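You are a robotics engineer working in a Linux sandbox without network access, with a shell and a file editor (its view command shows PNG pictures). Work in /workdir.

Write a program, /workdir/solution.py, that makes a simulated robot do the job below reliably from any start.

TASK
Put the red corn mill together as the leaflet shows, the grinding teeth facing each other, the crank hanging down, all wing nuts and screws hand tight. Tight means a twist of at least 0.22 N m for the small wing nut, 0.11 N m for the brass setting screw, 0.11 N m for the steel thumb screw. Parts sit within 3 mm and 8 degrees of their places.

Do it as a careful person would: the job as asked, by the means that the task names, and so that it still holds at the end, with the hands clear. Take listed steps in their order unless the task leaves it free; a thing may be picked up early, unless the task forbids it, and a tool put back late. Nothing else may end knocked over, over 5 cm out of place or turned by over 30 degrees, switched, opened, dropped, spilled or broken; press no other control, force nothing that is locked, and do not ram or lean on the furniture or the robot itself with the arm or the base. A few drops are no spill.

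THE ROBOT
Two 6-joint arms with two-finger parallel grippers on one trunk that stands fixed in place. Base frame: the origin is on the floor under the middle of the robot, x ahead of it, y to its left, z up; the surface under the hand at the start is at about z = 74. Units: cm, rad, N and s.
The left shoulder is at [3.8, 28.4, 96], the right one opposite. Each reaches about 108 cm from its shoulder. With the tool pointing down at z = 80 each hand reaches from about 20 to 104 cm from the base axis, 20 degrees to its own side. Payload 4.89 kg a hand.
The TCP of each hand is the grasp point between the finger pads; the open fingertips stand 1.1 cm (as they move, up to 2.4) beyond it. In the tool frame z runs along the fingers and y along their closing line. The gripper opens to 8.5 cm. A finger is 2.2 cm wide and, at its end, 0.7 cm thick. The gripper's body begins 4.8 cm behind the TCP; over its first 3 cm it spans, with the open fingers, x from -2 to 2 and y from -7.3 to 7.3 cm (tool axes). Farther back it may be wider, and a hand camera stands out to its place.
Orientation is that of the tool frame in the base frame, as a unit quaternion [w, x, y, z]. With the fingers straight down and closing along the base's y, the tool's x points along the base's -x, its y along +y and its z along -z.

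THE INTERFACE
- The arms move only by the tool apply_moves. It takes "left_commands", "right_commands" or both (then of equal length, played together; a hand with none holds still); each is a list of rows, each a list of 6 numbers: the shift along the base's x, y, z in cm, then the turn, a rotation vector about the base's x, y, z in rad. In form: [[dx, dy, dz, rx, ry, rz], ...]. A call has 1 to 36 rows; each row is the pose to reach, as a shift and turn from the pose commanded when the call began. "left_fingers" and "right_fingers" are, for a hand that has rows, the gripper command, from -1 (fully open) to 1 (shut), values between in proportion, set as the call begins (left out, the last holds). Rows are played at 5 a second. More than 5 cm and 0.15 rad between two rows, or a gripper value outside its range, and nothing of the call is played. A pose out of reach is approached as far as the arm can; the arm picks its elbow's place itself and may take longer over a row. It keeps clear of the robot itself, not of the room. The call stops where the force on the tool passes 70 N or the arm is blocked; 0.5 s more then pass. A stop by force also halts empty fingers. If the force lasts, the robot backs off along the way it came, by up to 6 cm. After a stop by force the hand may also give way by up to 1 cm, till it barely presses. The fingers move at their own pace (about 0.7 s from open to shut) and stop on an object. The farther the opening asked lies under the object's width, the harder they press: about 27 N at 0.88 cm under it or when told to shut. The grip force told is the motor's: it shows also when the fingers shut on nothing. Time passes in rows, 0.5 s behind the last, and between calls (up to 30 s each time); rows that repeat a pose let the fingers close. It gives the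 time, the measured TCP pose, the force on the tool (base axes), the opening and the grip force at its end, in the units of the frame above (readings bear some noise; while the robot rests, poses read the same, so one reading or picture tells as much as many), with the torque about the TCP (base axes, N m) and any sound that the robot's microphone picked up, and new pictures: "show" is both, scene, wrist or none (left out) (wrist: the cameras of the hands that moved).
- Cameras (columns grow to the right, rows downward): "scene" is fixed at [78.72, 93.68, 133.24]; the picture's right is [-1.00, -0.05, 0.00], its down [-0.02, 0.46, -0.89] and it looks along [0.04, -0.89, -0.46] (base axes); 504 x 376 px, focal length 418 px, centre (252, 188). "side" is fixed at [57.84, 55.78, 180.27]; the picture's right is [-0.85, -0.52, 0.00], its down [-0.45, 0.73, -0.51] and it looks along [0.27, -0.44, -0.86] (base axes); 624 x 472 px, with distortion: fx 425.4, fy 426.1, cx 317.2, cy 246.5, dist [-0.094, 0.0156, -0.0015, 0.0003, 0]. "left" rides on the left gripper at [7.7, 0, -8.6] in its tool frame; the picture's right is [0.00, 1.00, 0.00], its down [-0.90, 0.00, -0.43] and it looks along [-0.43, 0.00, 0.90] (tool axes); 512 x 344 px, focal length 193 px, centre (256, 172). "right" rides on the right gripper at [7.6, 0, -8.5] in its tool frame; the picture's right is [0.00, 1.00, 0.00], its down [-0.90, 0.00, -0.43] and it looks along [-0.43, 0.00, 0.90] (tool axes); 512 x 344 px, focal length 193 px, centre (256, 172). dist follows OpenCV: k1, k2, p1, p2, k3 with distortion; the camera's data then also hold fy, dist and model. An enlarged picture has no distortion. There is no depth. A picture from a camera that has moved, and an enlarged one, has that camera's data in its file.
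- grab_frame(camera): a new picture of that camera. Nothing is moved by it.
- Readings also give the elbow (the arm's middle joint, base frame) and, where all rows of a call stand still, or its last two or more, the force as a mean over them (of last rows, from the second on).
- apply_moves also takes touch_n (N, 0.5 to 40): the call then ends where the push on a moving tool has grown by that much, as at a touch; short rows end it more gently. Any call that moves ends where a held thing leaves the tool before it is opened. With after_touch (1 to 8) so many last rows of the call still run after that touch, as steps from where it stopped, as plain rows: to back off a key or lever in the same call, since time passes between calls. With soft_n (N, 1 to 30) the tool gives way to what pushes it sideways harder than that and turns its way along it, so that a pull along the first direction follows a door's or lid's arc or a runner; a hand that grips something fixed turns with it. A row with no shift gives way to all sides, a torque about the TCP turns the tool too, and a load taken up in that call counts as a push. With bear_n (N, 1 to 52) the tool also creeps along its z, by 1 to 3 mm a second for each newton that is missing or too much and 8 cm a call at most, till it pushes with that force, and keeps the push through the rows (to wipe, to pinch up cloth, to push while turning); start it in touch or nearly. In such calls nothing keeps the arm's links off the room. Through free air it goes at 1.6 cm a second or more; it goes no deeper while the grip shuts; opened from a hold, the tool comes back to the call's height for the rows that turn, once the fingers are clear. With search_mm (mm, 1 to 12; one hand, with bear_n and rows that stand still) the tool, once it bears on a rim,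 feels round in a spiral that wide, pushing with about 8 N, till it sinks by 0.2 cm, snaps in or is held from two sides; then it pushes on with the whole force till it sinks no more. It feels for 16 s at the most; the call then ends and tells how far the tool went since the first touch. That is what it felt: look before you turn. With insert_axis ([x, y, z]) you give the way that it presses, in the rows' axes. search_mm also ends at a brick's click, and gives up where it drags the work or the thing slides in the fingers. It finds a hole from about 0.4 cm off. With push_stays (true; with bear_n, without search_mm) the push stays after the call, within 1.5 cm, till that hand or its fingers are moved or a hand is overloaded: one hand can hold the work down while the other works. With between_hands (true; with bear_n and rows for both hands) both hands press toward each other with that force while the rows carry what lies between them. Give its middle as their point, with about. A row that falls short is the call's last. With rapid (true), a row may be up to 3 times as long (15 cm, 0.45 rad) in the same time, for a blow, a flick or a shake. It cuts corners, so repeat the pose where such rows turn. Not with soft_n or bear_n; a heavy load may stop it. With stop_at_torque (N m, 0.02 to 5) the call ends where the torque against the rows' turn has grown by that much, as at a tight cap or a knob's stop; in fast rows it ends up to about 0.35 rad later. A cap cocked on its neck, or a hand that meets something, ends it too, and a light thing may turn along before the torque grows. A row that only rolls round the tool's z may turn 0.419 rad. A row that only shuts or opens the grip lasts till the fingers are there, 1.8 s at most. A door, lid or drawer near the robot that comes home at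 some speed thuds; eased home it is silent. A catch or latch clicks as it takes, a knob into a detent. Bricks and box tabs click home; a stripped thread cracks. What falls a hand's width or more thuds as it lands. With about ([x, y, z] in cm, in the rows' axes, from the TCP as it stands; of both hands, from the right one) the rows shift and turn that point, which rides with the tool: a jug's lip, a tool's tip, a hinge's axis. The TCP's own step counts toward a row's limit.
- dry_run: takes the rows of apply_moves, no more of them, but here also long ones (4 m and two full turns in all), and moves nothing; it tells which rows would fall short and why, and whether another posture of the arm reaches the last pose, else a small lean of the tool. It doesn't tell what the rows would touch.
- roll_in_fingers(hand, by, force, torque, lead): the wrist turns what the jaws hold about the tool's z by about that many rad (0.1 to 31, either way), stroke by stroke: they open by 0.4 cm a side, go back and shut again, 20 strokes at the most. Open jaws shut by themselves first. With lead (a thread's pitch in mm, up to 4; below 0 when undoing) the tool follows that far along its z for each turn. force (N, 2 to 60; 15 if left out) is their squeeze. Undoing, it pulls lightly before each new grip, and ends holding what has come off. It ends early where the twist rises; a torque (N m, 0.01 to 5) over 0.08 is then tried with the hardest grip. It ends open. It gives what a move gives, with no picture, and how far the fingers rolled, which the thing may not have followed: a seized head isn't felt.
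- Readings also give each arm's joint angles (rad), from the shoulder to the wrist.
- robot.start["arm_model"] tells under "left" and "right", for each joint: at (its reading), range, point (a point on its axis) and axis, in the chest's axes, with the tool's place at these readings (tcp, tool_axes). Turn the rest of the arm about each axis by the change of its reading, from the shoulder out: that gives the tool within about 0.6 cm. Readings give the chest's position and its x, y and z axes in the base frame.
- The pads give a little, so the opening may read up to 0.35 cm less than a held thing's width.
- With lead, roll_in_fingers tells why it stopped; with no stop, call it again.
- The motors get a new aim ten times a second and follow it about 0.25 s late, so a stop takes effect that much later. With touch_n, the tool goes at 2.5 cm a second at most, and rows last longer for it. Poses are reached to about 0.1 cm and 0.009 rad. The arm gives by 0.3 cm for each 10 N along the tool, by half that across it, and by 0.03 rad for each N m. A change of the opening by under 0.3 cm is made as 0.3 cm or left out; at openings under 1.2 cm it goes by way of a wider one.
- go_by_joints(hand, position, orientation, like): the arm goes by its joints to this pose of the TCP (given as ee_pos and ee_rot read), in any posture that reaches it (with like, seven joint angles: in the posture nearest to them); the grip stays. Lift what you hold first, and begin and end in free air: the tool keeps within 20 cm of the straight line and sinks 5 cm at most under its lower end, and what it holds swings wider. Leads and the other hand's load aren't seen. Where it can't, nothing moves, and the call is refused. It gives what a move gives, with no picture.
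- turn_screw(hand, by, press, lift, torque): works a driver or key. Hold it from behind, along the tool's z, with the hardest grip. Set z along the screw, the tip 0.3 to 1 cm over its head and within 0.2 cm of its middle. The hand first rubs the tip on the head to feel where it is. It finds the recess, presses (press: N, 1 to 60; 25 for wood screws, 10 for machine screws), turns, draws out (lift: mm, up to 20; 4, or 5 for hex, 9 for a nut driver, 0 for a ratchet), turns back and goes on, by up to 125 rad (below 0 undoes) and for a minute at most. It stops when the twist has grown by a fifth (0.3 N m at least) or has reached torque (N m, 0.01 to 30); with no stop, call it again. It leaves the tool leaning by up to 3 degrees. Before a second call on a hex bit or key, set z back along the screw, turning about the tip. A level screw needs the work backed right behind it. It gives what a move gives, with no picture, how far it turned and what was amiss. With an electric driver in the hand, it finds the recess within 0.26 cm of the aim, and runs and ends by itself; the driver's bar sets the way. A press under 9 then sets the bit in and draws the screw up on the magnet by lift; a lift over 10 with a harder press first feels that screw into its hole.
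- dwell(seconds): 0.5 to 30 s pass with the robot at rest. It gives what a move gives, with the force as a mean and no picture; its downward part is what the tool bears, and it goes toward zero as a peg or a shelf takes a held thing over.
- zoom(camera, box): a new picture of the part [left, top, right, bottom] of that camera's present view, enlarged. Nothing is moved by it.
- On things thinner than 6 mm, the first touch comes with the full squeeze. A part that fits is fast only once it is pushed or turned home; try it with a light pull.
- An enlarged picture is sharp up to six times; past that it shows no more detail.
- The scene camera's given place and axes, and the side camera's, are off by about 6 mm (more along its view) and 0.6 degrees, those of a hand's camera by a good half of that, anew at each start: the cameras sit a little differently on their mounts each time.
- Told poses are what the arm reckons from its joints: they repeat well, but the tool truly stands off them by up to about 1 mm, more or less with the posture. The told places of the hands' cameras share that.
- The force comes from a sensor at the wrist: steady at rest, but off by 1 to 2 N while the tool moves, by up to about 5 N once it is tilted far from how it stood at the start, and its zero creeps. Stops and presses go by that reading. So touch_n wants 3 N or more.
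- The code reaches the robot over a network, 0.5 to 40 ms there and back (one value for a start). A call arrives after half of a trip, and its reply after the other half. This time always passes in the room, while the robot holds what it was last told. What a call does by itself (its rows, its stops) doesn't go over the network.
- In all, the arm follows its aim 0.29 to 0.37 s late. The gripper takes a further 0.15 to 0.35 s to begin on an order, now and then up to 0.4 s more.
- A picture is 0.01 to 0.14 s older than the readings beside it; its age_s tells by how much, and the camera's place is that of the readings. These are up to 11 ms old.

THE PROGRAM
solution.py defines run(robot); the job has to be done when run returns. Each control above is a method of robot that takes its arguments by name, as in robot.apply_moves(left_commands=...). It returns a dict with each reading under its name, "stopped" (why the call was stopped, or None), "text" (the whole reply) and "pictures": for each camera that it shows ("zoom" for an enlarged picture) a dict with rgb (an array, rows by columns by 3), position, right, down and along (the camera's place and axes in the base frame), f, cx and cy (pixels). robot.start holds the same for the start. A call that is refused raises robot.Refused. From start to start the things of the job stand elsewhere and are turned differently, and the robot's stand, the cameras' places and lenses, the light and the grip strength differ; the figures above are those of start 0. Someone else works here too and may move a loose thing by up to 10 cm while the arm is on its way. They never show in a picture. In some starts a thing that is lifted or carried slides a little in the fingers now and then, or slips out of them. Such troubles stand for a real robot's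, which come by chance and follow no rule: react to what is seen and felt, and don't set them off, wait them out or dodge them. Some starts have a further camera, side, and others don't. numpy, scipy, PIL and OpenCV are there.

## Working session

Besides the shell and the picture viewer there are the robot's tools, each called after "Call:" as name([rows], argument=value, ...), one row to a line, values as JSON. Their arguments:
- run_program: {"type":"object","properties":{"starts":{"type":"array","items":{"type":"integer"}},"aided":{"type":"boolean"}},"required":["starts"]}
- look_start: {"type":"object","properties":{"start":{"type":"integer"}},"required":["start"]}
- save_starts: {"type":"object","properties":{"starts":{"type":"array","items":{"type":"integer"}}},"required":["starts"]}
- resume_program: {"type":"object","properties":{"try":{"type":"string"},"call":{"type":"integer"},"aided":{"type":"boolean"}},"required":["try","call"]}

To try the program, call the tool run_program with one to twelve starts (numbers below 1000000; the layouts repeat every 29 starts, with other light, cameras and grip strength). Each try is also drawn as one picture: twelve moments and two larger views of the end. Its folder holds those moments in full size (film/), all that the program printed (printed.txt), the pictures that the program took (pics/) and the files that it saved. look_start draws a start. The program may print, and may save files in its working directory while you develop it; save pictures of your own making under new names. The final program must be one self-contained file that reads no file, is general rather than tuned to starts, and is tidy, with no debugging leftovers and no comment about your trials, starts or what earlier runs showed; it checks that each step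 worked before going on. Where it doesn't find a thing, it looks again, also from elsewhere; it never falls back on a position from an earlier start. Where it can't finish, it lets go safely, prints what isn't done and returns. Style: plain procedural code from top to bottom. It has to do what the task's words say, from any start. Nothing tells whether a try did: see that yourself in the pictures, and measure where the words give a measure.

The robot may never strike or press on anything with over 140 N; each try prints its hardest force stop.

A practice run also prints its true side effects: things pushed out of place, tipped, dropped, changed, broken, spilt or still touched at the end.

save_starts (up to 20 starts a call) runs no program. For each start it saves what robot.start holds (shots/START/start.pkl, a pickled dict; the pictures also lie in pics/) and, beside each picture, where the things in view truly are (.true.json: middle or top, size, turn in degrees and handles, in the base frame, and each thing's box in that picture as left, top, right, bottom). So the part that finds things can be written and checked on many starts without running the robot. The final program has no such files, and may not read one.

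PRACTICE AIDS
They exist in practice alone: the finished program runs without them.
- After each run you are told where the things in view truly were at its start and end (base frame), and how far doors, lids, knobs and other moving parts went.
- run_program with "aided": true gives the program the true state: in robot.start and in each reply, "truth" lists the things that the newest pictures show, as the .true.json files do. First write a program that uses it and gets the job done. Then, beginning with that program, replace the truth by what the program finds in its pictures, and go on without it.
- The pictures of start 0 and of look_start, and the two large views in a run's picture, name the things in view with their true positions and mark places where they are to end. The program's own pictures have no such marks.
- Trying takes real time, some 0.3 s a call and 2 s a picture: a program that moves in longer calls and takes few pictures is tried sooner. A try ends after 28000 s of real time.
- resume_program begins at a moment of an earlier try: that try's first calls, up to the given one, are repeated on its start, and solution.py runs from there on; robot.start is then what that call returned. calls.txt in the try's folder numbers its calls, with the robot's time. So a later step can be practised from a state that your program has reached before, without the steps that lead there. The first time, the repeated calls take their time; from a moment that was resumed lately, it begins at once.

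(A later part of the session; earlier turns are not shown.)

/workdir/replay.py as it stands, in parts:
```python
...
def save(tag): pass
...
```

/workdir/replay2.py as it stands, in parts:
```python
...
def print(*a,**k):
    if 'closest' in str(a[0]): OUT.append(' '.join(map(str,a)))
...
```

Call:
run_program(starts=[54,137,806,53,3010,5555,61803,31415,271828,9001])

```text
start 54: the program ran to its end; ended at 1645 s after 802 calls; force stops 0; side effects: none; picture: runs/050_start54/film.png
truly, at the start (base frame, cm): notched grinding ring middle [80.5, 34.9, 79.0], turned 90.0 degrees; feed auger middle [70.2, 27.4, 77.8], turned 0.0 degrees; hubbed grinding disc middle [80.5, 28.6, 79.1], turned 90.0 degrees; brass thrust thimble middle [78.5, 0.9, 75.8], turned -87.0 degrees; bridge yoke middle [84.0, 20.2, 76.1], turned 91.0 degrees; brass shaft collar middle [71.8, -9.9, 75.4], turned -91.0 degrees; mill crank middle [72.7, -29.2, 75.4], turned -70.0 degrees; arched plate guard middle [70.5, 5.0, 77.6], turned -90.0 degrees; funnel hopper middle [67.8, -46.9, 79.4], turned -84.0 degrees; wooden hopper cover middle [95.0, -29.0, 76.0], turned -73.0 degrees; small wing nut middle [88.6, 35.5, 75.9], turned -94.0 degrees; small wing nut middle [87.5, 26.0, 75.9], turned -105.0 degrees; brass setting screw middle [91.5, 24.2, 77.2], turned -90.0 degrees; steel thumb screw middle [70.5, -14.5, 77.2], turned -90.0 degrees
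truly, at the end (base frame, cm): notched grinding ring middle [85.5, -0.1, 90.4], turned 0.0 degrees; feed auger middle [85.5, -6.6, 90.4], turned 175.0 degrees; hubbed grinding disc middle [85.5, 1.4, 90.4], turned 175.0 degrees; brass thrust thimble middle [85.5, 3.3, 90.4], turned 0.0 degrees; bridge yoke middle [85.5, 5.0, 90.4], turned -172.0 degrees; brass shaft collar middle [85.5, -13.8, 90.4], turned 0.0 degrees; mill crank middle [85.4, -18.6, 84.7], turned -92.0 degrees; arched plate guard middle [85.5, -0.5, 95.1], turned -90.0 degrees; funnel hopper middle [85.5, -6.0, 99.3], turned 8.0 degrees; wooden hopper cover middle [85.3, -5.9, 105.9], turned -136.0 degrees; small wing nut middle [91.1, 6.2, 90.5], turned -180.0 degrees; small wing nut middle [79.9, 6.2, 90.5], turned 0.0 degrees; brass setting screw middle [85.5, 6.1, 90.4], turned -180.0 degrees; steel thumb screw middle [85.4, -15.5, 93.1], turned 148.0 degrees
the first wing nut takes a twist of 0.54 N m
the second wing nut takes a twist of 0.50 N m
the first wing nut takes a twist of 0.51 N m
the setting screw takes a twist of 0.44 N m
the thumb screw takes a twist of 0.31 N m
the mill is put together

start 137: the program ran to its end; ended at 1639 s after 798 calls; force stops 0; side effects: none; picture: runs/050_start137/film.png
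truly, at the start (base frame, cm): notched grinding ring middle [80.5, 14.9, 79.0], turned 90.0 degrees; feed auger middle [70.2, 7.4, 77.8], turned 0.0 degrees; hubbed grinding disc middle [80.5, 8.6, 79.1], turned 90.0 degrees; brass thrust thimble middle [82.2, -18.8, 75.8], turned -96.0 degrees; bridge yoke middle [81.1, 5.1, 76.1], turned 91.0 degrees; brass shaft collar middle [70.5, -29.4, 75.4], turned -88.0 degrees; mill crank middle [73.3, -44.2, 75.4], turned -96.0 degrees; arched plate guard middle [70.5, -15.0, 77.6], turned -90.0 degrees; funnel hopper middle [69.1, -66.7, 79.4], turned -85.0 degrees; wooden hopper cover middle [91.3, -61.4, 76.0], turned -72.0 degrees; small wing nut middle [87.9, 12.4, 75.9], turned -103.0 degrees; small wing nut middle [91.5, 10.2, 75.9], turned -90.0 degrees; brass setting screw middle [91.5, 4.2, 77.2], turned -90.0 degrees; steel thumb screw middle [70.5, -34.5, 77.2], turned -90.0 degrees
truly, at the end (base frame, cm): notched grinding ring middle [85.5, -20.1, 90.4], turned 86.0 degrees; feed auger middle [85.5, -26.6, 90.4], turned 172.0 degrees; hubbed grinding disc middle [85.5, -18.6, 90.4], turned 173.0 degrees; brass thrust thimble middle [85.5, -16.7, 90.4], turned 0.0 degrees; bridge yoke middle [85.5, -15.0, 90.4], turned -139.0 degrees; brass shaft collar middle [85.5, -33.8, 90.4], turned 0.0 degrees; mill crank middle [85.3, -38.6, 84.7], turned -93.0 degrees; arched plate guard middle [85.5, -20.5, 95.1], turned -90.0 degrees; funnel hopper middle [85.5, -26.0, 99.3], turned -53.0 degrees; wooden hopper cover middle [85.4, -26.0, 105.9], turned -42.0 degrees; small wing nut middle [91.1, -13.8, 90.5], turned 0.0 degrees; small wing nut middle [79.9, -13.8, 90.5], turned 180.0 degrees; brass setting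 screw middle [85.5, -13.9, 90.4], turned 0.0 degrees; steel thumb screw middle [85.4, -35.6, 93.1], turned 133.0 degrees
the first wing nut takes a twist of 0.52 N m
the second wing nut takes a twist of 0.51 N m
the first wing nut takes a twist of 0.55 N m
the setting screw takes a twist of 0.56 N m
the thumb screw takes a twist of 0.55 N m
the mill is put together

start 806: the program ran to its end; ended at 1632 s after 797 calls; force stops 0; side effects: none; picture: runs/050_start806/film.png
truly, at the start (base frame, cm): notched grinding ring middle [80.5, 34.9, 79.0], turned 90.0 degrees; feed auger middle [70.2, 27.4, 77.8], turned 0.0 degrees; hubbed grinding disc middle [80.5, 28.6, 79.1], turned 90.0 degrees; brass thrust thimble middle [81.8, 3.8, 75.8], turned -66.0 degrees; bridge yoke middle [81.1, 22.8, 76.1], turned 88.0 degrees; brass shaft collar middle [77.9, -12.5, 75.4], turned -93.0 degrees; mill crank middle [72.3, -28.4, 75.4], turned -93.0 degrees; arched plate guard middle [70.5, 5.0, 77.6], turned -90.0 degrees; funnel hopper middle [68.7, -44.9, 79.4], turned -78.0 degrees; wooden hopper cover middle [95.9, -27.2, 76.0], turned -78.0 degrees; small wing nut middle [89.7, 35.4, 75.9], turned -98.0 degrees; small wing nut middle [87.9, 30.3, 75.9], turned -95.0 degrees; brass setting screw middle [91.5, 24.2, 77.2], turned -90.0 degrees; steel thumb screw middle [70.5, -14.5, 77.2], turned -90.0 degrees
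truly, at the end (base frame, cm): notched grinding ring middle [85.5, -0.1, 90.4], turned 86.0 degrees; feed auger middle [85.5, -6.6, 90.4], turned 178.0 degrees; hubbed grinding disc middle [85.6, 1.4, 90.4], turned 178.0 degrees; brass thrust thimble middle [85.5, 3.3, 90.4], turned 180.0 degrees; bridge yoke middle [85.5, 5.0, 90.4], turned -166.0 degrees; brass shaft collar middle [85.5, -13.8, 90.4], turned -180.0 degrees; mill crank middle [85.5, -18.5, 84.7], turned -92.0 degrees; arched plate guard middle [85.5, -0.5, 95.1], turned -90.0 degrees; funnel hopper middle [85.5, -5.9, 99.3], turned -6.0 degrees; wooden hopper cover middle [85.5, -5.9, 105.9], turned -82.0 degrees; small wing nut middle [79.9, 6.2, 90.5], turned 0.0 degrees; small wing nut middle [91.1, 6.2, 90.5], turned 0.0 degrees; brass setting screw middle [85.5, 6.1, 90.4], turned 0.0 degrees; steel thumb screw middle [85.4, -15.5, 93.1], turned -33.0 degrees
the first wing nut takes a twist of 0.42 N m
the second wing nut takes a twist of 0.41 N m
the first wing nut takes a twist of 0.40 N m
the setting screw takes a twist of 0.28 N m
the thumb screw takes a twist of 0.34 N m
the mill is put together

start 53: the program ran to its end; ended at 1682 s after 823 calls; force stops 0; side effects: none; picture: runs/050_start53/film.png
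truly, at the start (base frame, cm): notched grinding ring middle [80.5, 34.9, 79.0], turned 90.0 degrees; feed auger middle [70.2, 27.4, 77.8], turned 0.0 degrees; hubbed grinding disc middle [80.5, 28.6, 79.1], turned 90.0 degrees; brass thrust thimble middle [74.1, -1.7, 75.8], turned -69.0 degrees; bridge yoke middle [80.7, 22.5, 76.1], turned 101.0 degrees; brass shaft collar middle [75.3, -8.0, 75.4], turned -68.0 degrees; mill crank middle [69.5, -29.4, 75.4], turned -95.0 degrees; arched plate guard middle [70.5, 5.0, 77.6], turned -90.0 degrees; funnel hopper middle [73.4, -43.9, 79.4], turned -103.0 degrees; wooden hopper cover middle [99.4, -25.7, 76.0], turned -98.0 degrees; small wing nut middle [87.5, 31.4, 75.9], turned -82.0 degrees; small wing nut middle [91.4, 33.2, 75.9], turned -84.0 degrees; brass setting screw middle [91.5, 24.2, 77.2], turned -90.0 degrees; steel thumb screw middle [70.5, -14.5, 77.2], turned -90.0 degrees
truly, at the end (base frame, cm): notched grinding ring middle [85.5, -0.1, 90.4], turned 1.0 degrees; feed auger middle [85.5, -6.6, 90.4], turned 178.0 degrees; hubbed grinding disc middle [85.5, 1.4, 90.4], turned 178.0 degrees; brass thrust thimble middle [85.5, 3.3, 90.4], turned -180.0 degrees; bridge yoke middle [85.5, 5.0, 90.4], turned 9.0 degrees; brass shaft collar middle [85.5, -13.8, 90.4], turned 174.0 degrees; mill crank middle [85.5, -18.5, 84.7], turned -92.0 degrees; arched plate guard middle [85.5, -0.5, 95.1], turned -90.0 degrees; funnel hopper middle [85.4, -6.0, 99.3], turned -14.0 degrees; wooden hopper cover middle [85.3, -5.9, 105.9], turned 176.0 degrees; small wing nut middle [91.1, 6.2, 90.5], turned 0.0 degrees; small wing nut middle [79.9, 6.2, 90.5], turned 180.0 degrees; brass setting screw middle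 [85.5, 6.1, 90.4], turned 0.0 degrees; steel thumb screw middle [85.4, -15.5, 93.1], turned -32.0 degrees
the first wing nut takes a twist of 0.55 N m
the second wing nut takes a twist of 0.52 N m
the first wing nut takes a twist of 0.54 N m
the setting screw takes a twist of 0.26 N m
the thumb screw takes a twist of 0.31 N m
the mill is put together

start 3010: the program ran to its end; ended at 1769 s after 839 calls; force stops 0; side effects: none; picture: runs/050_start3010/film.png
truly, at the start (base frame, cm): notched grinding ring middle [80.5, 34.9, 79.0], turned 90.0 degrees; feed auger middle [70.2, 27.4, 77.8], turned 0.0 degrees; hubbed grinding disc middle [80.5, 28.6, 79.1], turned 90.0 degrees; brass thrust thimble middle [81.8, 3.8, 75.8], turned -66.0 degrees; bridge yoke middle [81.1, 22.8, 76.1], turned 88.0 degrees; brass shaft collar middle [77.9, -12.5, 75.4], turned -93.0 degrees; mill crank middle [72.3, -28.4, 75.4], turned -93.0 degrees; arched plate guard middle [70.5, 5.0, 77.6], turned -90.0 degrees; funnel hopper middle [68.7, -44.9, 79.4], turned -78.0 degrees; wooden hopper cover middle [95.9, -27.2, 76.0], turned -78.0 degrees; small wing nut middle [89.7, 35.4, 75.9], turned -98.0 degrees; small wing nut middle [87.9, 30.3, 75.9], turned -95.0 degrees; brass setting screw middle [91.5, 24.2, 77.2], turned -90.0 degrees; steel thumb screw middle [70.5, -14.5, 77.2], turned -90.0 degrees
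truly, at the end (base frame, cm): notched grinding ring middle [85.5, -0.1, 90.4], turned 0.0 degrees; feed auger middle [85.5, -6.6, 90.4], turned 168.0 degrees; hubbed grinding disc middle [85.5, 1.4, 90.4], turned 169.0 degrees; brass thrust thimble middle [85.5, 3.3, 90.4], turned 180.0 degrees; bridge yoke middle [85.5, 5.0, 90.4], turned -171.0 degrees; brass shaft collar middle [85.5, -13.8, 90.4], turned 180.0 degrees; mill crank middle [85.3, -18.6, 84.7], turned -93.0 degrees; arched plate guard middle [85.5, -0.5, 95.1], turned -90.0 degrees; funnel hopper middle [85.5, -6.0, 99.3], turned 11.0 degrees; wooden hopper cover middle [85.4, -6.0, 105.9], turned -104.0 degrees; small wing nut middle [91.1, 6.2, 90.5], turned -180.0 degrees; small wing nut middle [79.9, 6.2, 90.5], turned 0.0 degrees; brass setting screw middle [85.5, 6.1, 90.4], turned 0.0 degrees; steel thumb screw middle [85.5, -15.5, 93.1], turned -32.0 degrees
the first wing nut takes a twist of 0.49 N m
the second wing nut takes a twist of 0.49 N m
the first wing nut takes a twist of 0.52 N m
the setting screw takes a twist of 0.42 N m
setback: the collar has slipped out of the fingers
the thumb screw takes a twist of 0.55 N m
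the mill is put together

start 5555: the program ran to its end; ended at 1635 s after 807 calls; force stops 0; side effects: none; picture: runs/050_start5555/film.png
truly, at the start (base frame, cm): notched grinding ring middle [80.5, 34.9, 79.0], turned 90.0 degrees; feed auger middle [70.2, 27.4, 77.8], turned 0.0 degrees; hubbed grinding disc middle [80.5, 28.6, 79.1], turned 90.0 degrees; brass thrust thimble middle [75.2, -3.3, 75.8], turned -58.0 degrees; bridge yoke middle [84.0, 20.2, 76.1], turned 91.0 degrees; brass shaft collar middle [68.9, -3.5, 75.4], turned -85.0 degrees; mill crank middle [71.0, -27.4, 75.4], turned -73.0 degrees; arched plate guard middle [70.5, 5.0, 77.6], turned -90.0 degrees; funnel hopper middle [71.6, -45.3, 79.4], turned -110.0 degrees; wooden hopper cover middle [98.3, -38.3, 76.0], turned -70.0 degrees; small wing nut middle [87.9, 33.4, 75.9], turned -101.0 degrees; small wing nut middle [91.5, 30.2, 75.9], turned -90.0 degrees; brass setting screw middle [91.5, 24.2, 77.2], turned -90.0 degrees; steel thumb screw middle [70.5, -14.5, 77.2], turned -90.0 degrees
truly, at the end (base frame, cm): notched grinding ring middle [85.5, -0.1, 90.4], turned 0.0 degrees; feed auger middle [85.5, -6.6, 90.4], turned 163.0 degrees; hubbed grinding disc middle [85.5, 1.5, 90.4], turned 164.0 degrees; brass thrust thimble middle [85.5, 3.3, 90.4], turned 0.0 degrees; bridge yoke middle [85.5, 5.0, 90.4], turned -160.0 degrees; brass shaft collar middle [85.5, -13.8, 90.4], turned 180.0 degrees; mill crank middle [85.3, -18.6, 84.7], turned -93.0 degrees; arched plate guard middle [85.5, -0.5, 95.1], turned -90.0 degrees; funnel hopper middle [85.5, -6.0, 99.3], turned -18.0 degrees; wooden hopper cover middle [85.4, -6.0, 105.9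], turned 20.0 degrees; small wing nut middle [91.1, 6.2, 90.5], turned -180.0 degrees; small wing nut middle [79.9, 6.2, 90.5], turned 0.0 degrees; brass setting screw middle [85.5, 6.1, 90.4], turned -180.0 degrees; steel thumb screw middle [85.5, -15.6, 93.1], turned 147.0 degrees
the first wing nut takes a twist of 0.54 N m
the second wing nut takes a twist of 0.52 N m
the first wing nut takes a twist of 0.52 N m
the setting screw takes a twist of 0.38 N m
the thumb screw takes a twist of 0.57 N m
the mill is put together

start 61803: the program ran to its end; ended at 1671 s after 829 calls; force stops 0; side effects: none; picture: runs/050_start61803/film.png
truly, at the start (base frame, cm): notched grinding ring middle [80.5, 34.9, 79.0], turned 90.0 degrees; feed auger middle [70.2, 27.4, 77.8], turned 0.0 degrees; hubbed grinding disc middle [80.5, 28.6, 79.1], turned 90.0 degrees; brass thrust thimble middle [74.7, -12.5, 75.8], turned -77.0 degrees; bridge yoke middle [82.2, 22.4, 76.1], turned 87.0 degrees; brass shaft collar middle [70.6, -2.9, 75.4], turned -102.0 degrees; mill crank middle [70.5, -30.6, 75.4], turned -82.0 degrees; arched plate guard middle [70.5, 5.0, 77.6], turned -90.0 degrees; funnel hopper middle [70.1, -47.6, 79.4], turned -110.0 degrees; wooden hopper cover middle [96.9, -36.6, 76.0], turned -64.0 degrees; small wing nut middle [87.9, 28.9, 75.9], turned -112.0 degrees; small wing nut middle [89.0, 34.5, 75.9], turned -114.0 degrees; brass setting screw middle [91.5, 24.2, 77.2], turned -90.0 degrees; steel thumb screw middle [70.5, -14.5, 77.2], turned -90.0 degrees
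truly, at the end (base frame, cm): notched grinding ring middle [85.5, -0.1, 90.4], turned 0.0 degrees; feed auger middle [85.5, -6.6, 90.4], turned 178.0 degrees; hubbed grinding disc middle [85.5, 1.4, 90.4], turned 179.0 degrees; brass thrust thimble middle [85.5, 3.3, 90.4], turned 0.0 degrees; bridge yoke middle [85.5, 5.0, 90.4], turned -159.0 degrees; brass shaft collar middle [85.5, -13.8, 90.4], turned 180.0 degrees; mill crank middle [85.5, -18.7, 84.7], turned -93.0 degrees; arched plate guard middle [85.5, -0.5, 95.1], turned -90.0 degrees; funnel hopper middle [85.5, -6.0, 99.3], turned -15.0 degrees; wooden hopper cover middle [85.5, -5.9, 105.9], turned -133.0 degrees; small wing nut middle [79.9, 6.2, 90.5], turned 180.0 degrees; small wing nut middle [91.1, 6.2, 90.5], turned 0.0 degrees; brass setting screw middle [85.5, 6.1, 90.4], turned 0.0 degrees; steel thumb screw middle [85.4, -15.6, 93.1], turned -32.0 degrees
the first wing nut takes a twist of 0.52 N m
the second wing nut takes a twist of 0.53 N m
the first wing nut takes a twist of 0.56 N m
the setting screw takes a twist of 0.52 N m
the thumb screw takes a twist of 0.39 N m
the mill is put together

start 31415: the program ran to its end; ended at 1931 s after 977 calls; force stops 0; side effects: none; picture: runs/050_start31415/film.png
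truly, at the start (base frame, cm): notched grinding ring middle [80.5, 34.9, 79.0], turned 90.0 degrees; feed auger middle [70.2, 27.4, 77.8], turned 0.0 degrees; hubbed grinding disc middle [80.5, 28.6, 79.1], turned 90.0 degrees; brass thrust thimble middle [81.8, 1.6, 75.8], turned -112.0 degrees; bridge yoke middle [84.0, 20.2, 76.1], turned 91.0 degrees; brass shaft collar middle [74.6, -0.7, 75.4], turned -102.0 degrees; mill crank middle [71.1, -25.8, 75.4], turned -107.0 degrees; arched plate guard middle [70.5, 5.0, 77.6], turned -90.0 degrees; funnel hopper middle [72.4, -47.5, 79.4], turned -108.0 degrees; wooden hopper cover middle [97.8, -31.4, 76.0], turned -57.0 degrees; small wing nut middle [90.0, 37.0, 75.9], turned -98.0 degrees; small wing nut middle [87.5, 26.1, 75.9], turned -94.0 degrees; brass setting screw middle [91.5, 24.2, 77.2], turned -90.0 degrees; steel thumb screw middle [70.5, -14.5, 77.2], turned -90.0 degrees
truly, at the end (base frame, cm): notched grinding ring middle [85.5, -0.1, 90.4], turned 0.0 degrees; feed auger middle [85.5, -6.5, 90.4], turned 171.0 degrees; hubbed grinding disc middle [85.6, 1.5, 90.4], turned 171.0 degrees; brass thrust thimble middle [85.5, 3.3, 90.4], turned -1.0 degrees; bridge yoke middle [85.5, 5.0, 90.4], turned -148.0 degrees; brass shaft collar middle [85.5, -13.8, 90.4], turned 180.0 degrees; mill crank middle [85.3, -18.5, 84.7], turned -92.0 degrees; arched plate guard middle [85.5, -0.5, 95.1], turned -90.0 degrees; funnel hopper middle [85.5, -5.9, 99.3], turned -24.0 degrees; wooden hopper cover middle [85.3, -6.0, 105.9], turned -123.0 degrees; small wing nut middle [79.9, 6.2, 90.5], turned 180.0 degrees; small wing nut middle [91.1, 6.2, 90.5], turned 0.0 degrees; brass setting screw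 middle [85.5, 6.1, 90.4], turned 0.0 degrees; steel thumb screw middle [85.4, -15.5, 93.1], turned -32.0 degrees
setback: the ring has slipped out of the fingers
setback: the yoke has slipped out of the fingers
the first wing nut takes a twist of 0.52 N m
setback: the second wing nut has slipped out of the fingers
the second wing nut takes a twist of 0.51 N m
the first wing nut takes a twist of 0.48 N m
the setting screw takes a twist of 0.26 N m
the thumb screw takes a twist of 0.26 N m
the mill is put together

start 271828: the program ran to its end; ended at 1749 s after 886 calls; force stops 0; side effects: none; picture: runs/050_start271828/film.png
truly, at the start (base frame, cm): notched grinding ring middle [80.5, 34.9, 79.0], turned 90.0 degrees; feed auger middle [70.2, 27.4, 77.8], turned 0.0 degrees; hubbed grinding disc middle [80.5, 28.6, 79.1], turned 90.0 degrees; brass thrust thimble middle [76.9, -3.8, 75.8], turned -123.0 degrees; bridge yoke middle [80.8, 22.0, 76.1], turned 95.0 degrees; brass shaft collar middle [71.6, -4.9, 75.4], turned -106.0 degrees; mill crank middle [71.9, -28.8, 75.4], turned -88.0 degrees; arched plate guard middle [70.5, 5.0, 77.6], turned -90.0 degrees; funnel hopper middle [71.9, -47.5, 79.4], turned -79.0 degrees; wooden hopper cover middle [96.5, -35.1, 76.0], turned -99.0 degrees; small wing nut middle [90.2, 36.8, 75.9], turned -74.0 degrees; small wing nut middle [87.4, 28.4, 75.9], turned -109.0 degrees; brass setting screw middle [91.5, 24.2, 77.2], turned -90.0 degrees; steel thumb screw middle [70.5, -14.5, 77.2], turned -90.0 degrees
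truly, at the end (base frame, cm): notched grinding ring middle [85.5, -0.1, 90.4], turned 85.0 degrees; feed auger middle [85.5, -6.5, 90.4], turned 160.0 degrees; hubbed grinding disc middle [85.6, 1.5, 90.4], turned 161.0 degrees; brass thrust thimble middle [85.5, 3.3, 90.4], turned 0.0 degrees; bridge yoke middle [85.5, 5.0, 90.4], turned -168.0 degrees; brass shaft collar middle [85.5, -13.8, 90.4], turned 179.0 degrees; mill crank middle [85.3, -18.5, 84.7], turned -93.0 degrees; arched plate guard middle [85.5, -0.5, 95.1], turned -90.0 degrees; funnel hopper middle [85.5, -6.0, 99.3], turned 12.0 degrees; wooden hopper cover middle [85.5, -6.0, 105.9], turned 176.0 degrees; small wing nut middle [79.9, 6.2, 90.5], turned 180.0 degrees; small wing nut middle [91.1, 6.2, 90.5], turned 0.0 degrees; brass setting screw middle [85.5, 6.1, 90.4], turned -180.0 degrees; steel thumb screw middle [85.5, -15.5, 93.1], turned 148.0 degrees
setback: the yoke has slipped out of the fingers
the first wing nut takes a twist of 0.49 N m
the second wing nut takes a twist of 0.51 N m
the first wing nut takes a twist of 0.51 N m
the setting screw takes a twist of 0.46 N m
the thumb screw takes a twist of 0.47 N m
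the mill is put together

start 9001: the program ran to its end; ended at 1656 s after 803 calls; force stops 0; side effects: none; picture: runs/050_start9001/film.png
truly, at the start (base frame, cm): notched grinding ring middle [80.5, 34.9, 79.0], turned 90.0 degrees; feed auger middle [70.2, 27.4, 77.8], turned 0.0 degrees; hubbed grinding disc middle [80.5, 28.6, 79.1], turned 90.0 degrees; brass thrust thimble middle [76.9, -3.8, 75.8], turned -123.0 degrees; bridge yoke middle [80.8, 22.0, 76.1], turned 95.0 degrees; brass shaft collar middle [71.6, -4.9, 75.4], turned -106.0 degrees; mill crank middle [71.9, -28.8, 75.4], turned -88.0 degrees; arched plate guard middle [70.5, 5.0, 77.6], turned -90.0 degrees; funnel hopper middle [71.9, -47.5, 79.4], turned -79.0 degrees; wooden hopper cover middle [96.5, -35.1, 76.0], turned -99.0 degrees; small wing nut middle [90.2, 36.8, 75.9], turned -74.0 degrees; small wing nut middle [87.4, 28.4, 75.9], turned -109.0 degrees; brass setting screw middle [91.5, 24.2, 77.2], turned -90.0 degrees; steel thumb screw middle [70.5, -14.5, 77.2], turned -90.0 degrees
truly, at the end (base frame, cm): notched grinding ring middle [85.5, -0.1, 90.4], turned 86.0 degrees; feed auger middle [85.5, -6.6, 90.4], turned 9.0 degrees; hubbed grinding disc middle [85.6, 1.4, 90.4], turned 8.0 degrees; brass thrust thimble middle [85.5, 3.3, 90.4], turned 0.0 degrees; bridge yoke middle [85.5, 5.0, 90.4], turned -168.0 degrees; brass shaft collar middle [85.5, -13.8, 90.4], turned 179.0 degrees; mill crank middle [85.3, -18.5, 84.7], turned -92.0 degrees; arched plate guard middle [85.5, -0.5, 95.1], turned -90.0 degrees; funnel hopper middle [85.5, -6.0, 99.3], turned 8.0 degrees; wooden hopper cover middle [85.4, -5.9, 105.9], turned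 175.0 degrees; small wing nut middle [91.1, 6.2, 90.5], turned 0.0 degrees; small wing nut middle [79.9, 6.2, 90.5], turned 180.0 degrees; brass setting screw middle [85.5, 6.1, 90.4], turned -180.0 degrees; steel thumb screw middle [85.5, -15.5, 93.1], turned -32.0 degrees
the first wing nut takes a twist of 0.53 N m
the second wing nut takes a twist of 0.51 N m
the first wing nut takes a twist of 0.53 N m
the setting screw takes a twist of 0.62 N m
the thumb screw takes a twist of 0.39 N m
the mill is put together
```

View /workdir/runs/050_start31415/film.png

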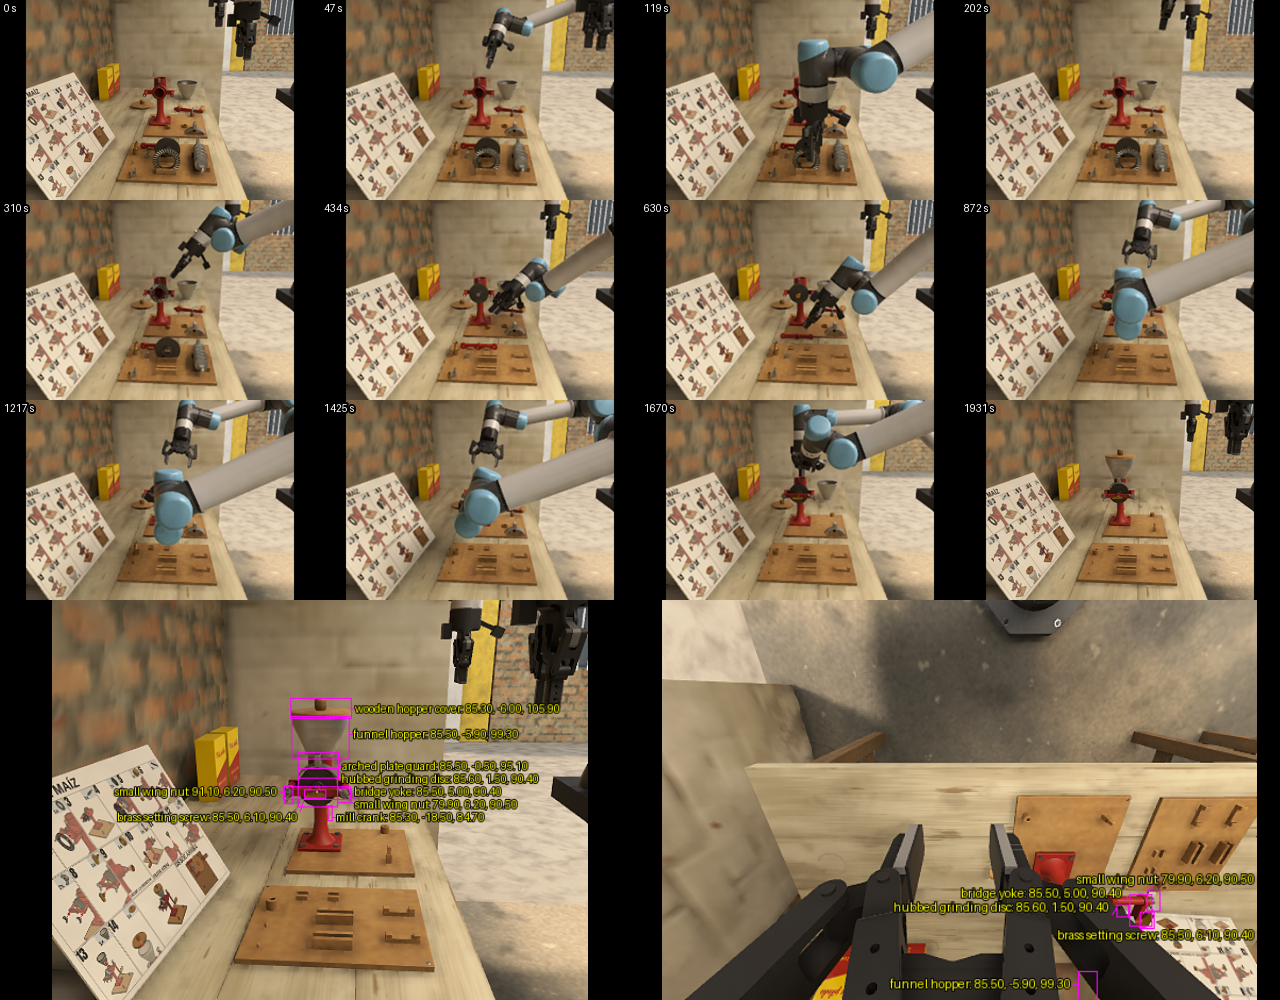

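```bash
cd /workdir && ls runs/050_start31415 runs/050_start31415/film && python3 - <<'E'
from PIL import Image, ImageDraw
import glob
S=[54,137,806,53,3010,5555,61803,31415,271828,9001]
W=Image.new('RGB',(5*400,2*440))
for i,s in enumerate(S):
    im=Image.open(f'runs/050_start{s}/film.png').convert('RGB')
    c=im.crop((52,600,588,1000)).resize((400,298))
    f=sorted(glob.glob(f'runs/050_start{s}/film/*'))
    W.paste(c,((i%5)*400,(i//5)*440))
    print(s,[x.split('/')[-1] for x in f][-4:])
E
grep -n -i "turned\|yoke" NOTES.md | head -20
```

```text
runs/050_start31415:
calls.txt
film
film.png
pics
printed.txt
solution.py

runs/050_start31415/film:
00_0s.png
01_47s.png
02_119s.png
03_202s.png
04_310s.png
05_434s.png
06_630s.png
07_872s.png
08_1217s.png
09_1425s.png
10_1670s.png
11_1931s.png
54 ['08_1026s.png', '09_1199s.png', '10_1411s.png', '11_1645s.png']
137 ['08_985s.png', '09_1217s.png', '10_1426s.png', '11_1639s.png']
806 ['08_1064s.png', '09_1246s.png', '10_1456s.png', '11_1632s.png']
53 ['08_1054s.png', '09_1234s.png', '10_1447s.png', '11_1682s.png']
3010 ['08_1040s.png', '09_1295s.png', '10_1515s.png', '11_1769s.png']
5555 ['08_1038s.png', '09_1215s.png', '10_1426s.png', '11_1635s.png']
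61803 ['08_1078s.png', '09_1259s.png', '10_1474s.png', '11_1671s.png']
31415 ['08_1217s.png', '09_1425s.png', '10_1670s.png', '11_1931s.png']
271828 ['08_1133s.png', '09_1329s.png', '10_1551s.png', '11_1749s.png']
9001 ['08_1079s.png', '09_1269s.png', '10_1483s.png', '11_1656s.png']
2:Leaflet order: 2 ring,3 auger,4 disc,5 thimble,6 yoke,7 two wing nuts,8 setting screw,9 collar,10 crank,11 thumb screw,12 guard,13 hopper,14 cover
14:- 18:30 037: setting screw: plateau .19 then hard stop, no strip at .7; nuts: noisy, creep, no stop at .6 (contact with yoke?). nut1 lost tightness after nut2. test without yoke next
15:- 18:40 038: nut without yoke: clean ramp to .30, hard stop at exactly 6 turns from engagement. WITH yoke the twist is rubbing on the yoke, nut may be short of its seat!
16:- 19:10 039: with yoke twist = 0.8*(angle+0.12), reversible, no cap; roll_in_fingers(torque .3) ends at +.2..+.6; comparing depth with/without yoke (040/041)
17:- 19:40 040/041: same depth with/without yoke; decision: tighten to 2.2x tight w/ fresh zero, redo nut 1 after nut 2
```

```bash
cd /workdir && for s in 3010 31415 271828; do echo == $s; grep -n -i "left the\|leaves\|thud\|slip\|lost\|fell" runs/050_start$s/calls.txt | cut -c1-260 | head -12; done; head -5 runs/050_start3010/calls.txt | cut -c1-300; cat runs/050_start3010/printed.txt
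```

```text
== 3010
== 31415
== 271828
1 2.0 s apply_moves
2 2.9 s apply_moves
3 4.9 s apply_moves
4 5.8 s apply_moves
5 5.8 s zoom
the first wing nut takes a twist of 0.49 N m
the second wing nut takes a twist of 0.49 N m
the first wing nut takes a twist of 0.52 N m
the setting screw takes a twist of 0.42 N m
setback: the collar has slipped out of the fingers
the thumb screw takes a twist of 0.55 N m
the mill is put together
```

```bash
cd /workdir && python3 - <<'E'
from PIL import Image, ImageDraw
import glob
S=[54,137,806,53,3010,5555,61803,31415,271828,9001]
W=Image.new('RGB',(5*390,2*470))
for i,s in enumerate(S):
    im=Image.open(sorted(glob.glob(f'runs/050_start{s}/film/*'))[-1]).convert('RGB')
    w,h=im.size
    c=im.crop((int(w*.33),0,int(w*.95),h)).resize((390,470),Image.LANCZOS)
    ImageDraw.Draw(c).text((5,5),str(s),fill=(255,255,0))
    W.paste(c,((i%5)*390,(i//5)*470))
W.save('v/ends050.png')
E
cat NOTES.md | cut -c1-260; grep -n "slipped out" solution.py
```

```text
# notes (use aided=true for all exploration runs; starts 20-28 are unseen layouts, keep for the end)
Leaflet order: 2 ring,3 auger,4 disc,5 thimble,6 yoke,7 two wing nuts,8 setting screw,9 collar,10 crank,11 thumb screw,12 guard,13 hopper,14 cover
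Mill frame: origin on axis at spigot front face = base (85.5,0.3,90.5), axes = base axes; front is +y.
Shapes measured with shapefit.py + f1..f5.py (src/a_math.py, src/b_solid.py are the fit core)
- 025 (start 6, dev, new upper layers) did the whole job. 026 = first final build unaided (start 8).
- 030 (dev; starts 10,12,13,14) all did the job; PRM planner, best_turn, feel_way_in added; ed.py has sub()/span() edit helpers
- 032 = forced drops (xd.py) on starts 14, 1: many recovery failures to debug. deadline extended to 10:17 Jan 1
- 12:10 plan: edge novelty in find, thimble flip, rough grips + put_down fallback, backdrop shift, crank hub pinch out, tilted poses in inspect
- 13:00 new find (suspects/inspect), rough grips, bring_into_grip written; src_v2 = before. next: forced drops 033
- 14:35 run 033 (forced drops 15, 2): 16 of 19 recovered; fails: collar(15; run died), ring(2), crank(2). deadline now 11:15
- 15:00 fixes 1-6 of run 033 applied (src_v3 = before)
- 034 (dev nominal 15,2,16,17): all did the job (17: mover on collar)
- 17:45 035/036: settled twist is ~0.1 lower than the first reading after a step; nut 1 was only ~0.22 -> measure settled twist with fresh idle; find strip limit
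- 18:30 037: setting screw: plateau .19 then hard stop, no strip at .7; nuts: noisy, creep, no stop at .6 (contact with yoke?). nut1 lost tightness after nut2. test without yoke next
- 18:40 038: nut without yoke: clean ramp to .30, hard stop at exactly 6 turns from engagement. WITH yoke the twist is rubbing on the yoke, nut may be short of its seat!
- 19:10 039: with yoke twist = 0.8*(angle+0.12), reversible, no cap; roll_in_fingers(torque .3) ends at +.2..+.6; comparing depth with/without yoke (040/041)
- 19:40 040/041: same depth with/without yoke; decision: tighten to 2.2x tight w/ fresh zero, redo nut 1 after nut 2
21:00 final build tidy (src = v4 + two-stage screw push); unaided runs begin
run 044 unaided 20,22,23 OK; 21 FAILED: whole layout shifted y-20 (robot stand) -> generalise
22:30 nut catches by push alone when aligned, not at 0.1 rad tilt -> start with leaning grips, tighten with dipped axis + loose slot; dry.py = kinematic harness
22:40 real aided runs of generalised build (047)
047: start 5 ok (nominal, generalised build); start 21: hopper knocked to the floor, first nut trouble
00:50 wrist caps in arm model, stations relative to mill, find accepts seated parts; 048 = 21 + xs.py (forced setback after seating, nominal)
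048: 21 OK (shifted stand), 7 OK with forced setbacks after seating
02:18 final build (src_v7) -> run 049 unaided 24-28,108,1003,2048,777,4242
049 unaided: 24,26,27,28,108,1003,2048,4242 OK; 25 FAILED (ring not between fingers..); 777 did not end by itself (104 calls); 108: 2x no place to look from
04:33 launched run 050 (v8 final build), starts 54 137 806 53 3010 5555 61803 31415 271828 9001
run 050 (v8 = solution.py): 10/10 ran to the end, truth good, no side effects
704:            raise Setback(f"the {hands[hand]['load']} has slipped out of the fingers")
```

View /workdir/v/ends050.png

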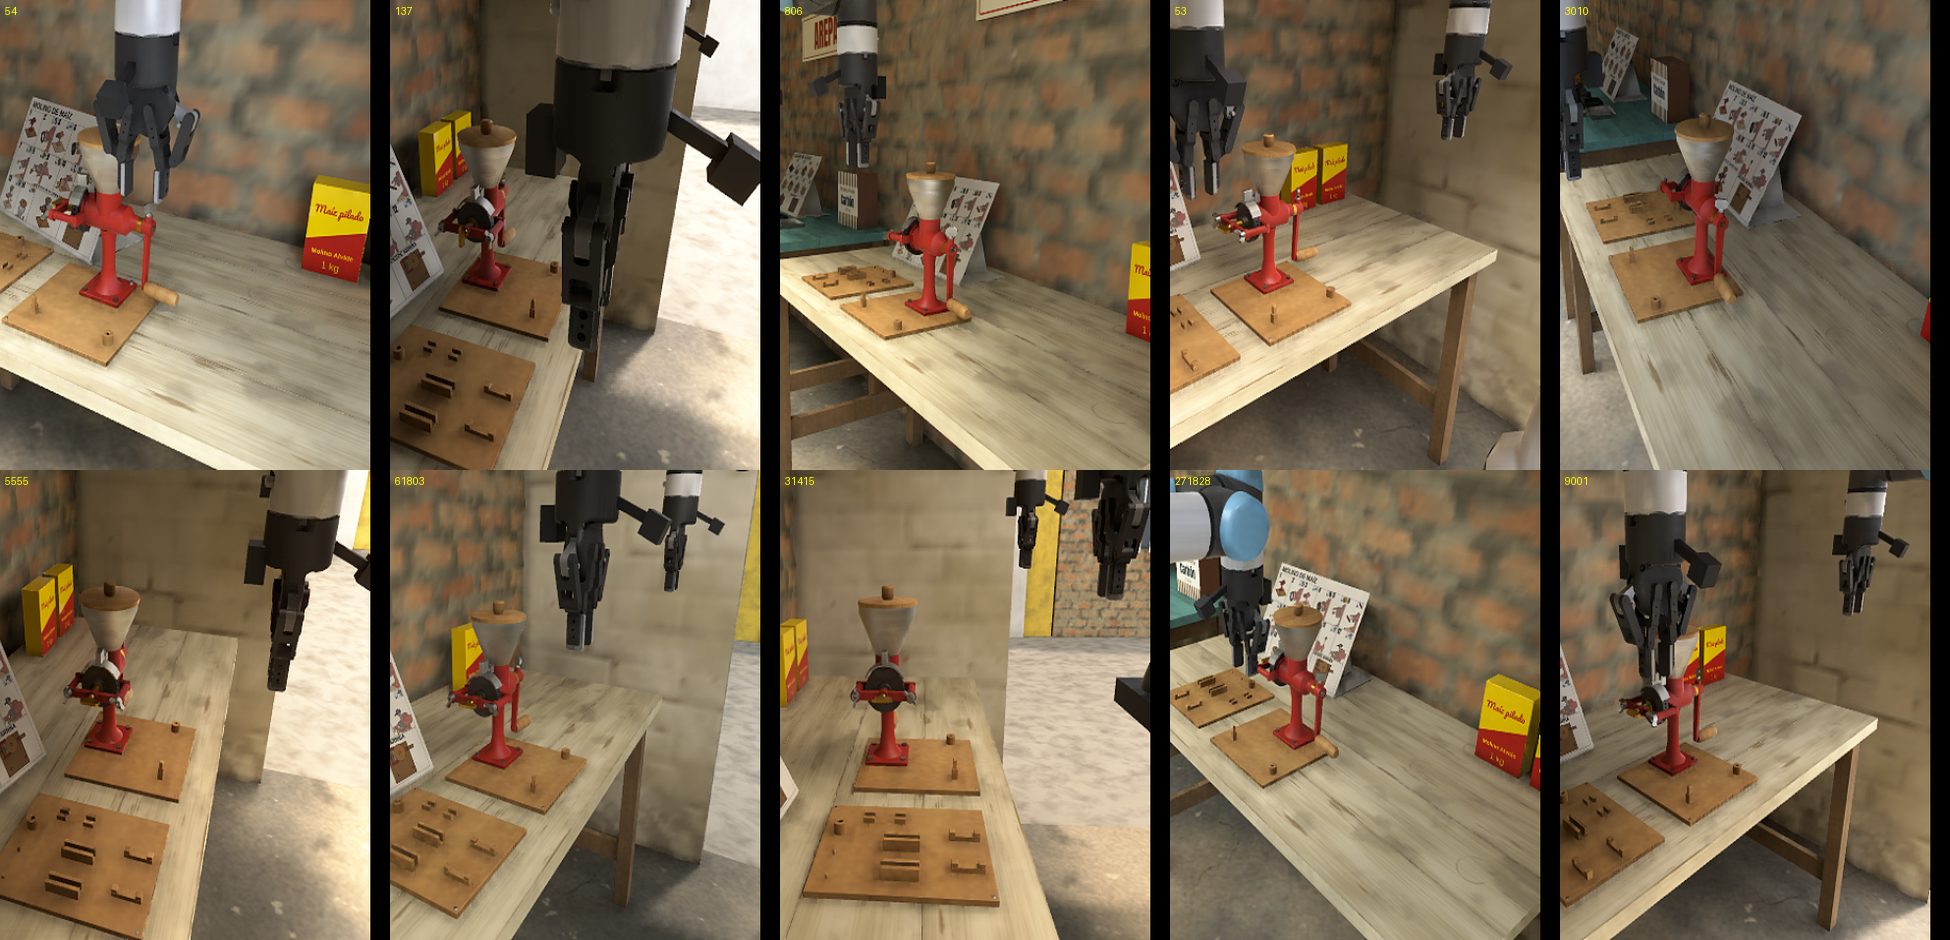

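```bash
cd /workdir && cmp solution.py runs/050_start54/solution.py && echo "identical to the tested file"; head -22 solution.py; grep -n "print(" solution.py; grep -n -i -E "open\(|pickle|np\.load|imread|truth|\btrial|\bdebug|TODO|start [0-9]|run [0-9]" solution.py; grep -n "#" solution.py | cut -c1-170 | grep -v -- "-----"
```

```text
identical to the tested file
"""Puts the corn mill together.

The mill and its parts are found by fitting the outlines of simple solid models to the hand cameras' pictures.
Each part is then gripped, lined up while both cameras watch, pushed or screwed home by feel, and measured again.
After a setback the part is looked for anew and its step is done over. Lengths are in cm.
"""
from functools import cache
from itertools import chain, product

import cv2
import numpy as np
from scipy.ndimage import minimum_filter1d
from scipy.optimize import least_squares
from scipy.sparse.csgraph import dijkstra
from scipy.spatial import ConvexHull, cKDTree
from scipy.spatial.transform import Rotation

X, Y, Z = np.eye(3)


# ---------------------------------------------------------------- poses (4 x 4 matrices, cm)

1925:            print(f"the {name} takes a twist of {felt:.2f} N m")
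1998:            print(f"setback: {trouble}")
2026:    print("not put on: " + ", ".join(left_to_do) if left_to_do else "the mill is put together")
104:SHADE = 1 / 128  # pictures are kept as whole numbers of this part of a Lab unit
341:SEATS = {  # in the mill's frame and in the leaflet's order
358:LAID_OUT = {  # how the parts stand on a flat top or in their holders, the most distinct ones first
376:link = {}       # the robot, the table's height, the first pictures, and the tool poses of the grips tried so far
377:readings = {}   # its latest readings
378:where = {}      # the poses of the things that have been found, in the base frame
379:hands = {}      # for each hand: the pose commanded, where its camera sits, and what it holds in which way
496:THREADS = {  # the pitch, the twist that counts as tight, and an opening in which the wings can turn
546:SWEEP = vec(80, 70, 45, 25, 25, 10)  # about how far each joint moves the hand per radian
1035:IN_REACH = vec(60, -45), vec(110, 45)  # the corners of the rectangle in which the hands could work on a mill
1036:STATIONS = [((-1.5, 6), (0.45, -0.3, -1), 58), ((6.5, 14), (0.2, -0.1, -1), 49)]  # the point seen, the way, how far
1336:        if name == "ring":  # seen edge on, it is like any straight edge
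1815:FIRST_TURN = 0.8  # rad, before the fingers first let go
1897:    leans = sweep[0][:3, 2] @ way_out(name) > -np.cos(0.1)  # then the wings need play between the fingers
1920:        if resisted and not snug:  # a stop leaves the tool wherever the wings have pushed it
1965:    if name == "second wing nut":  # it draws the yoke straight, which eases the first one
```

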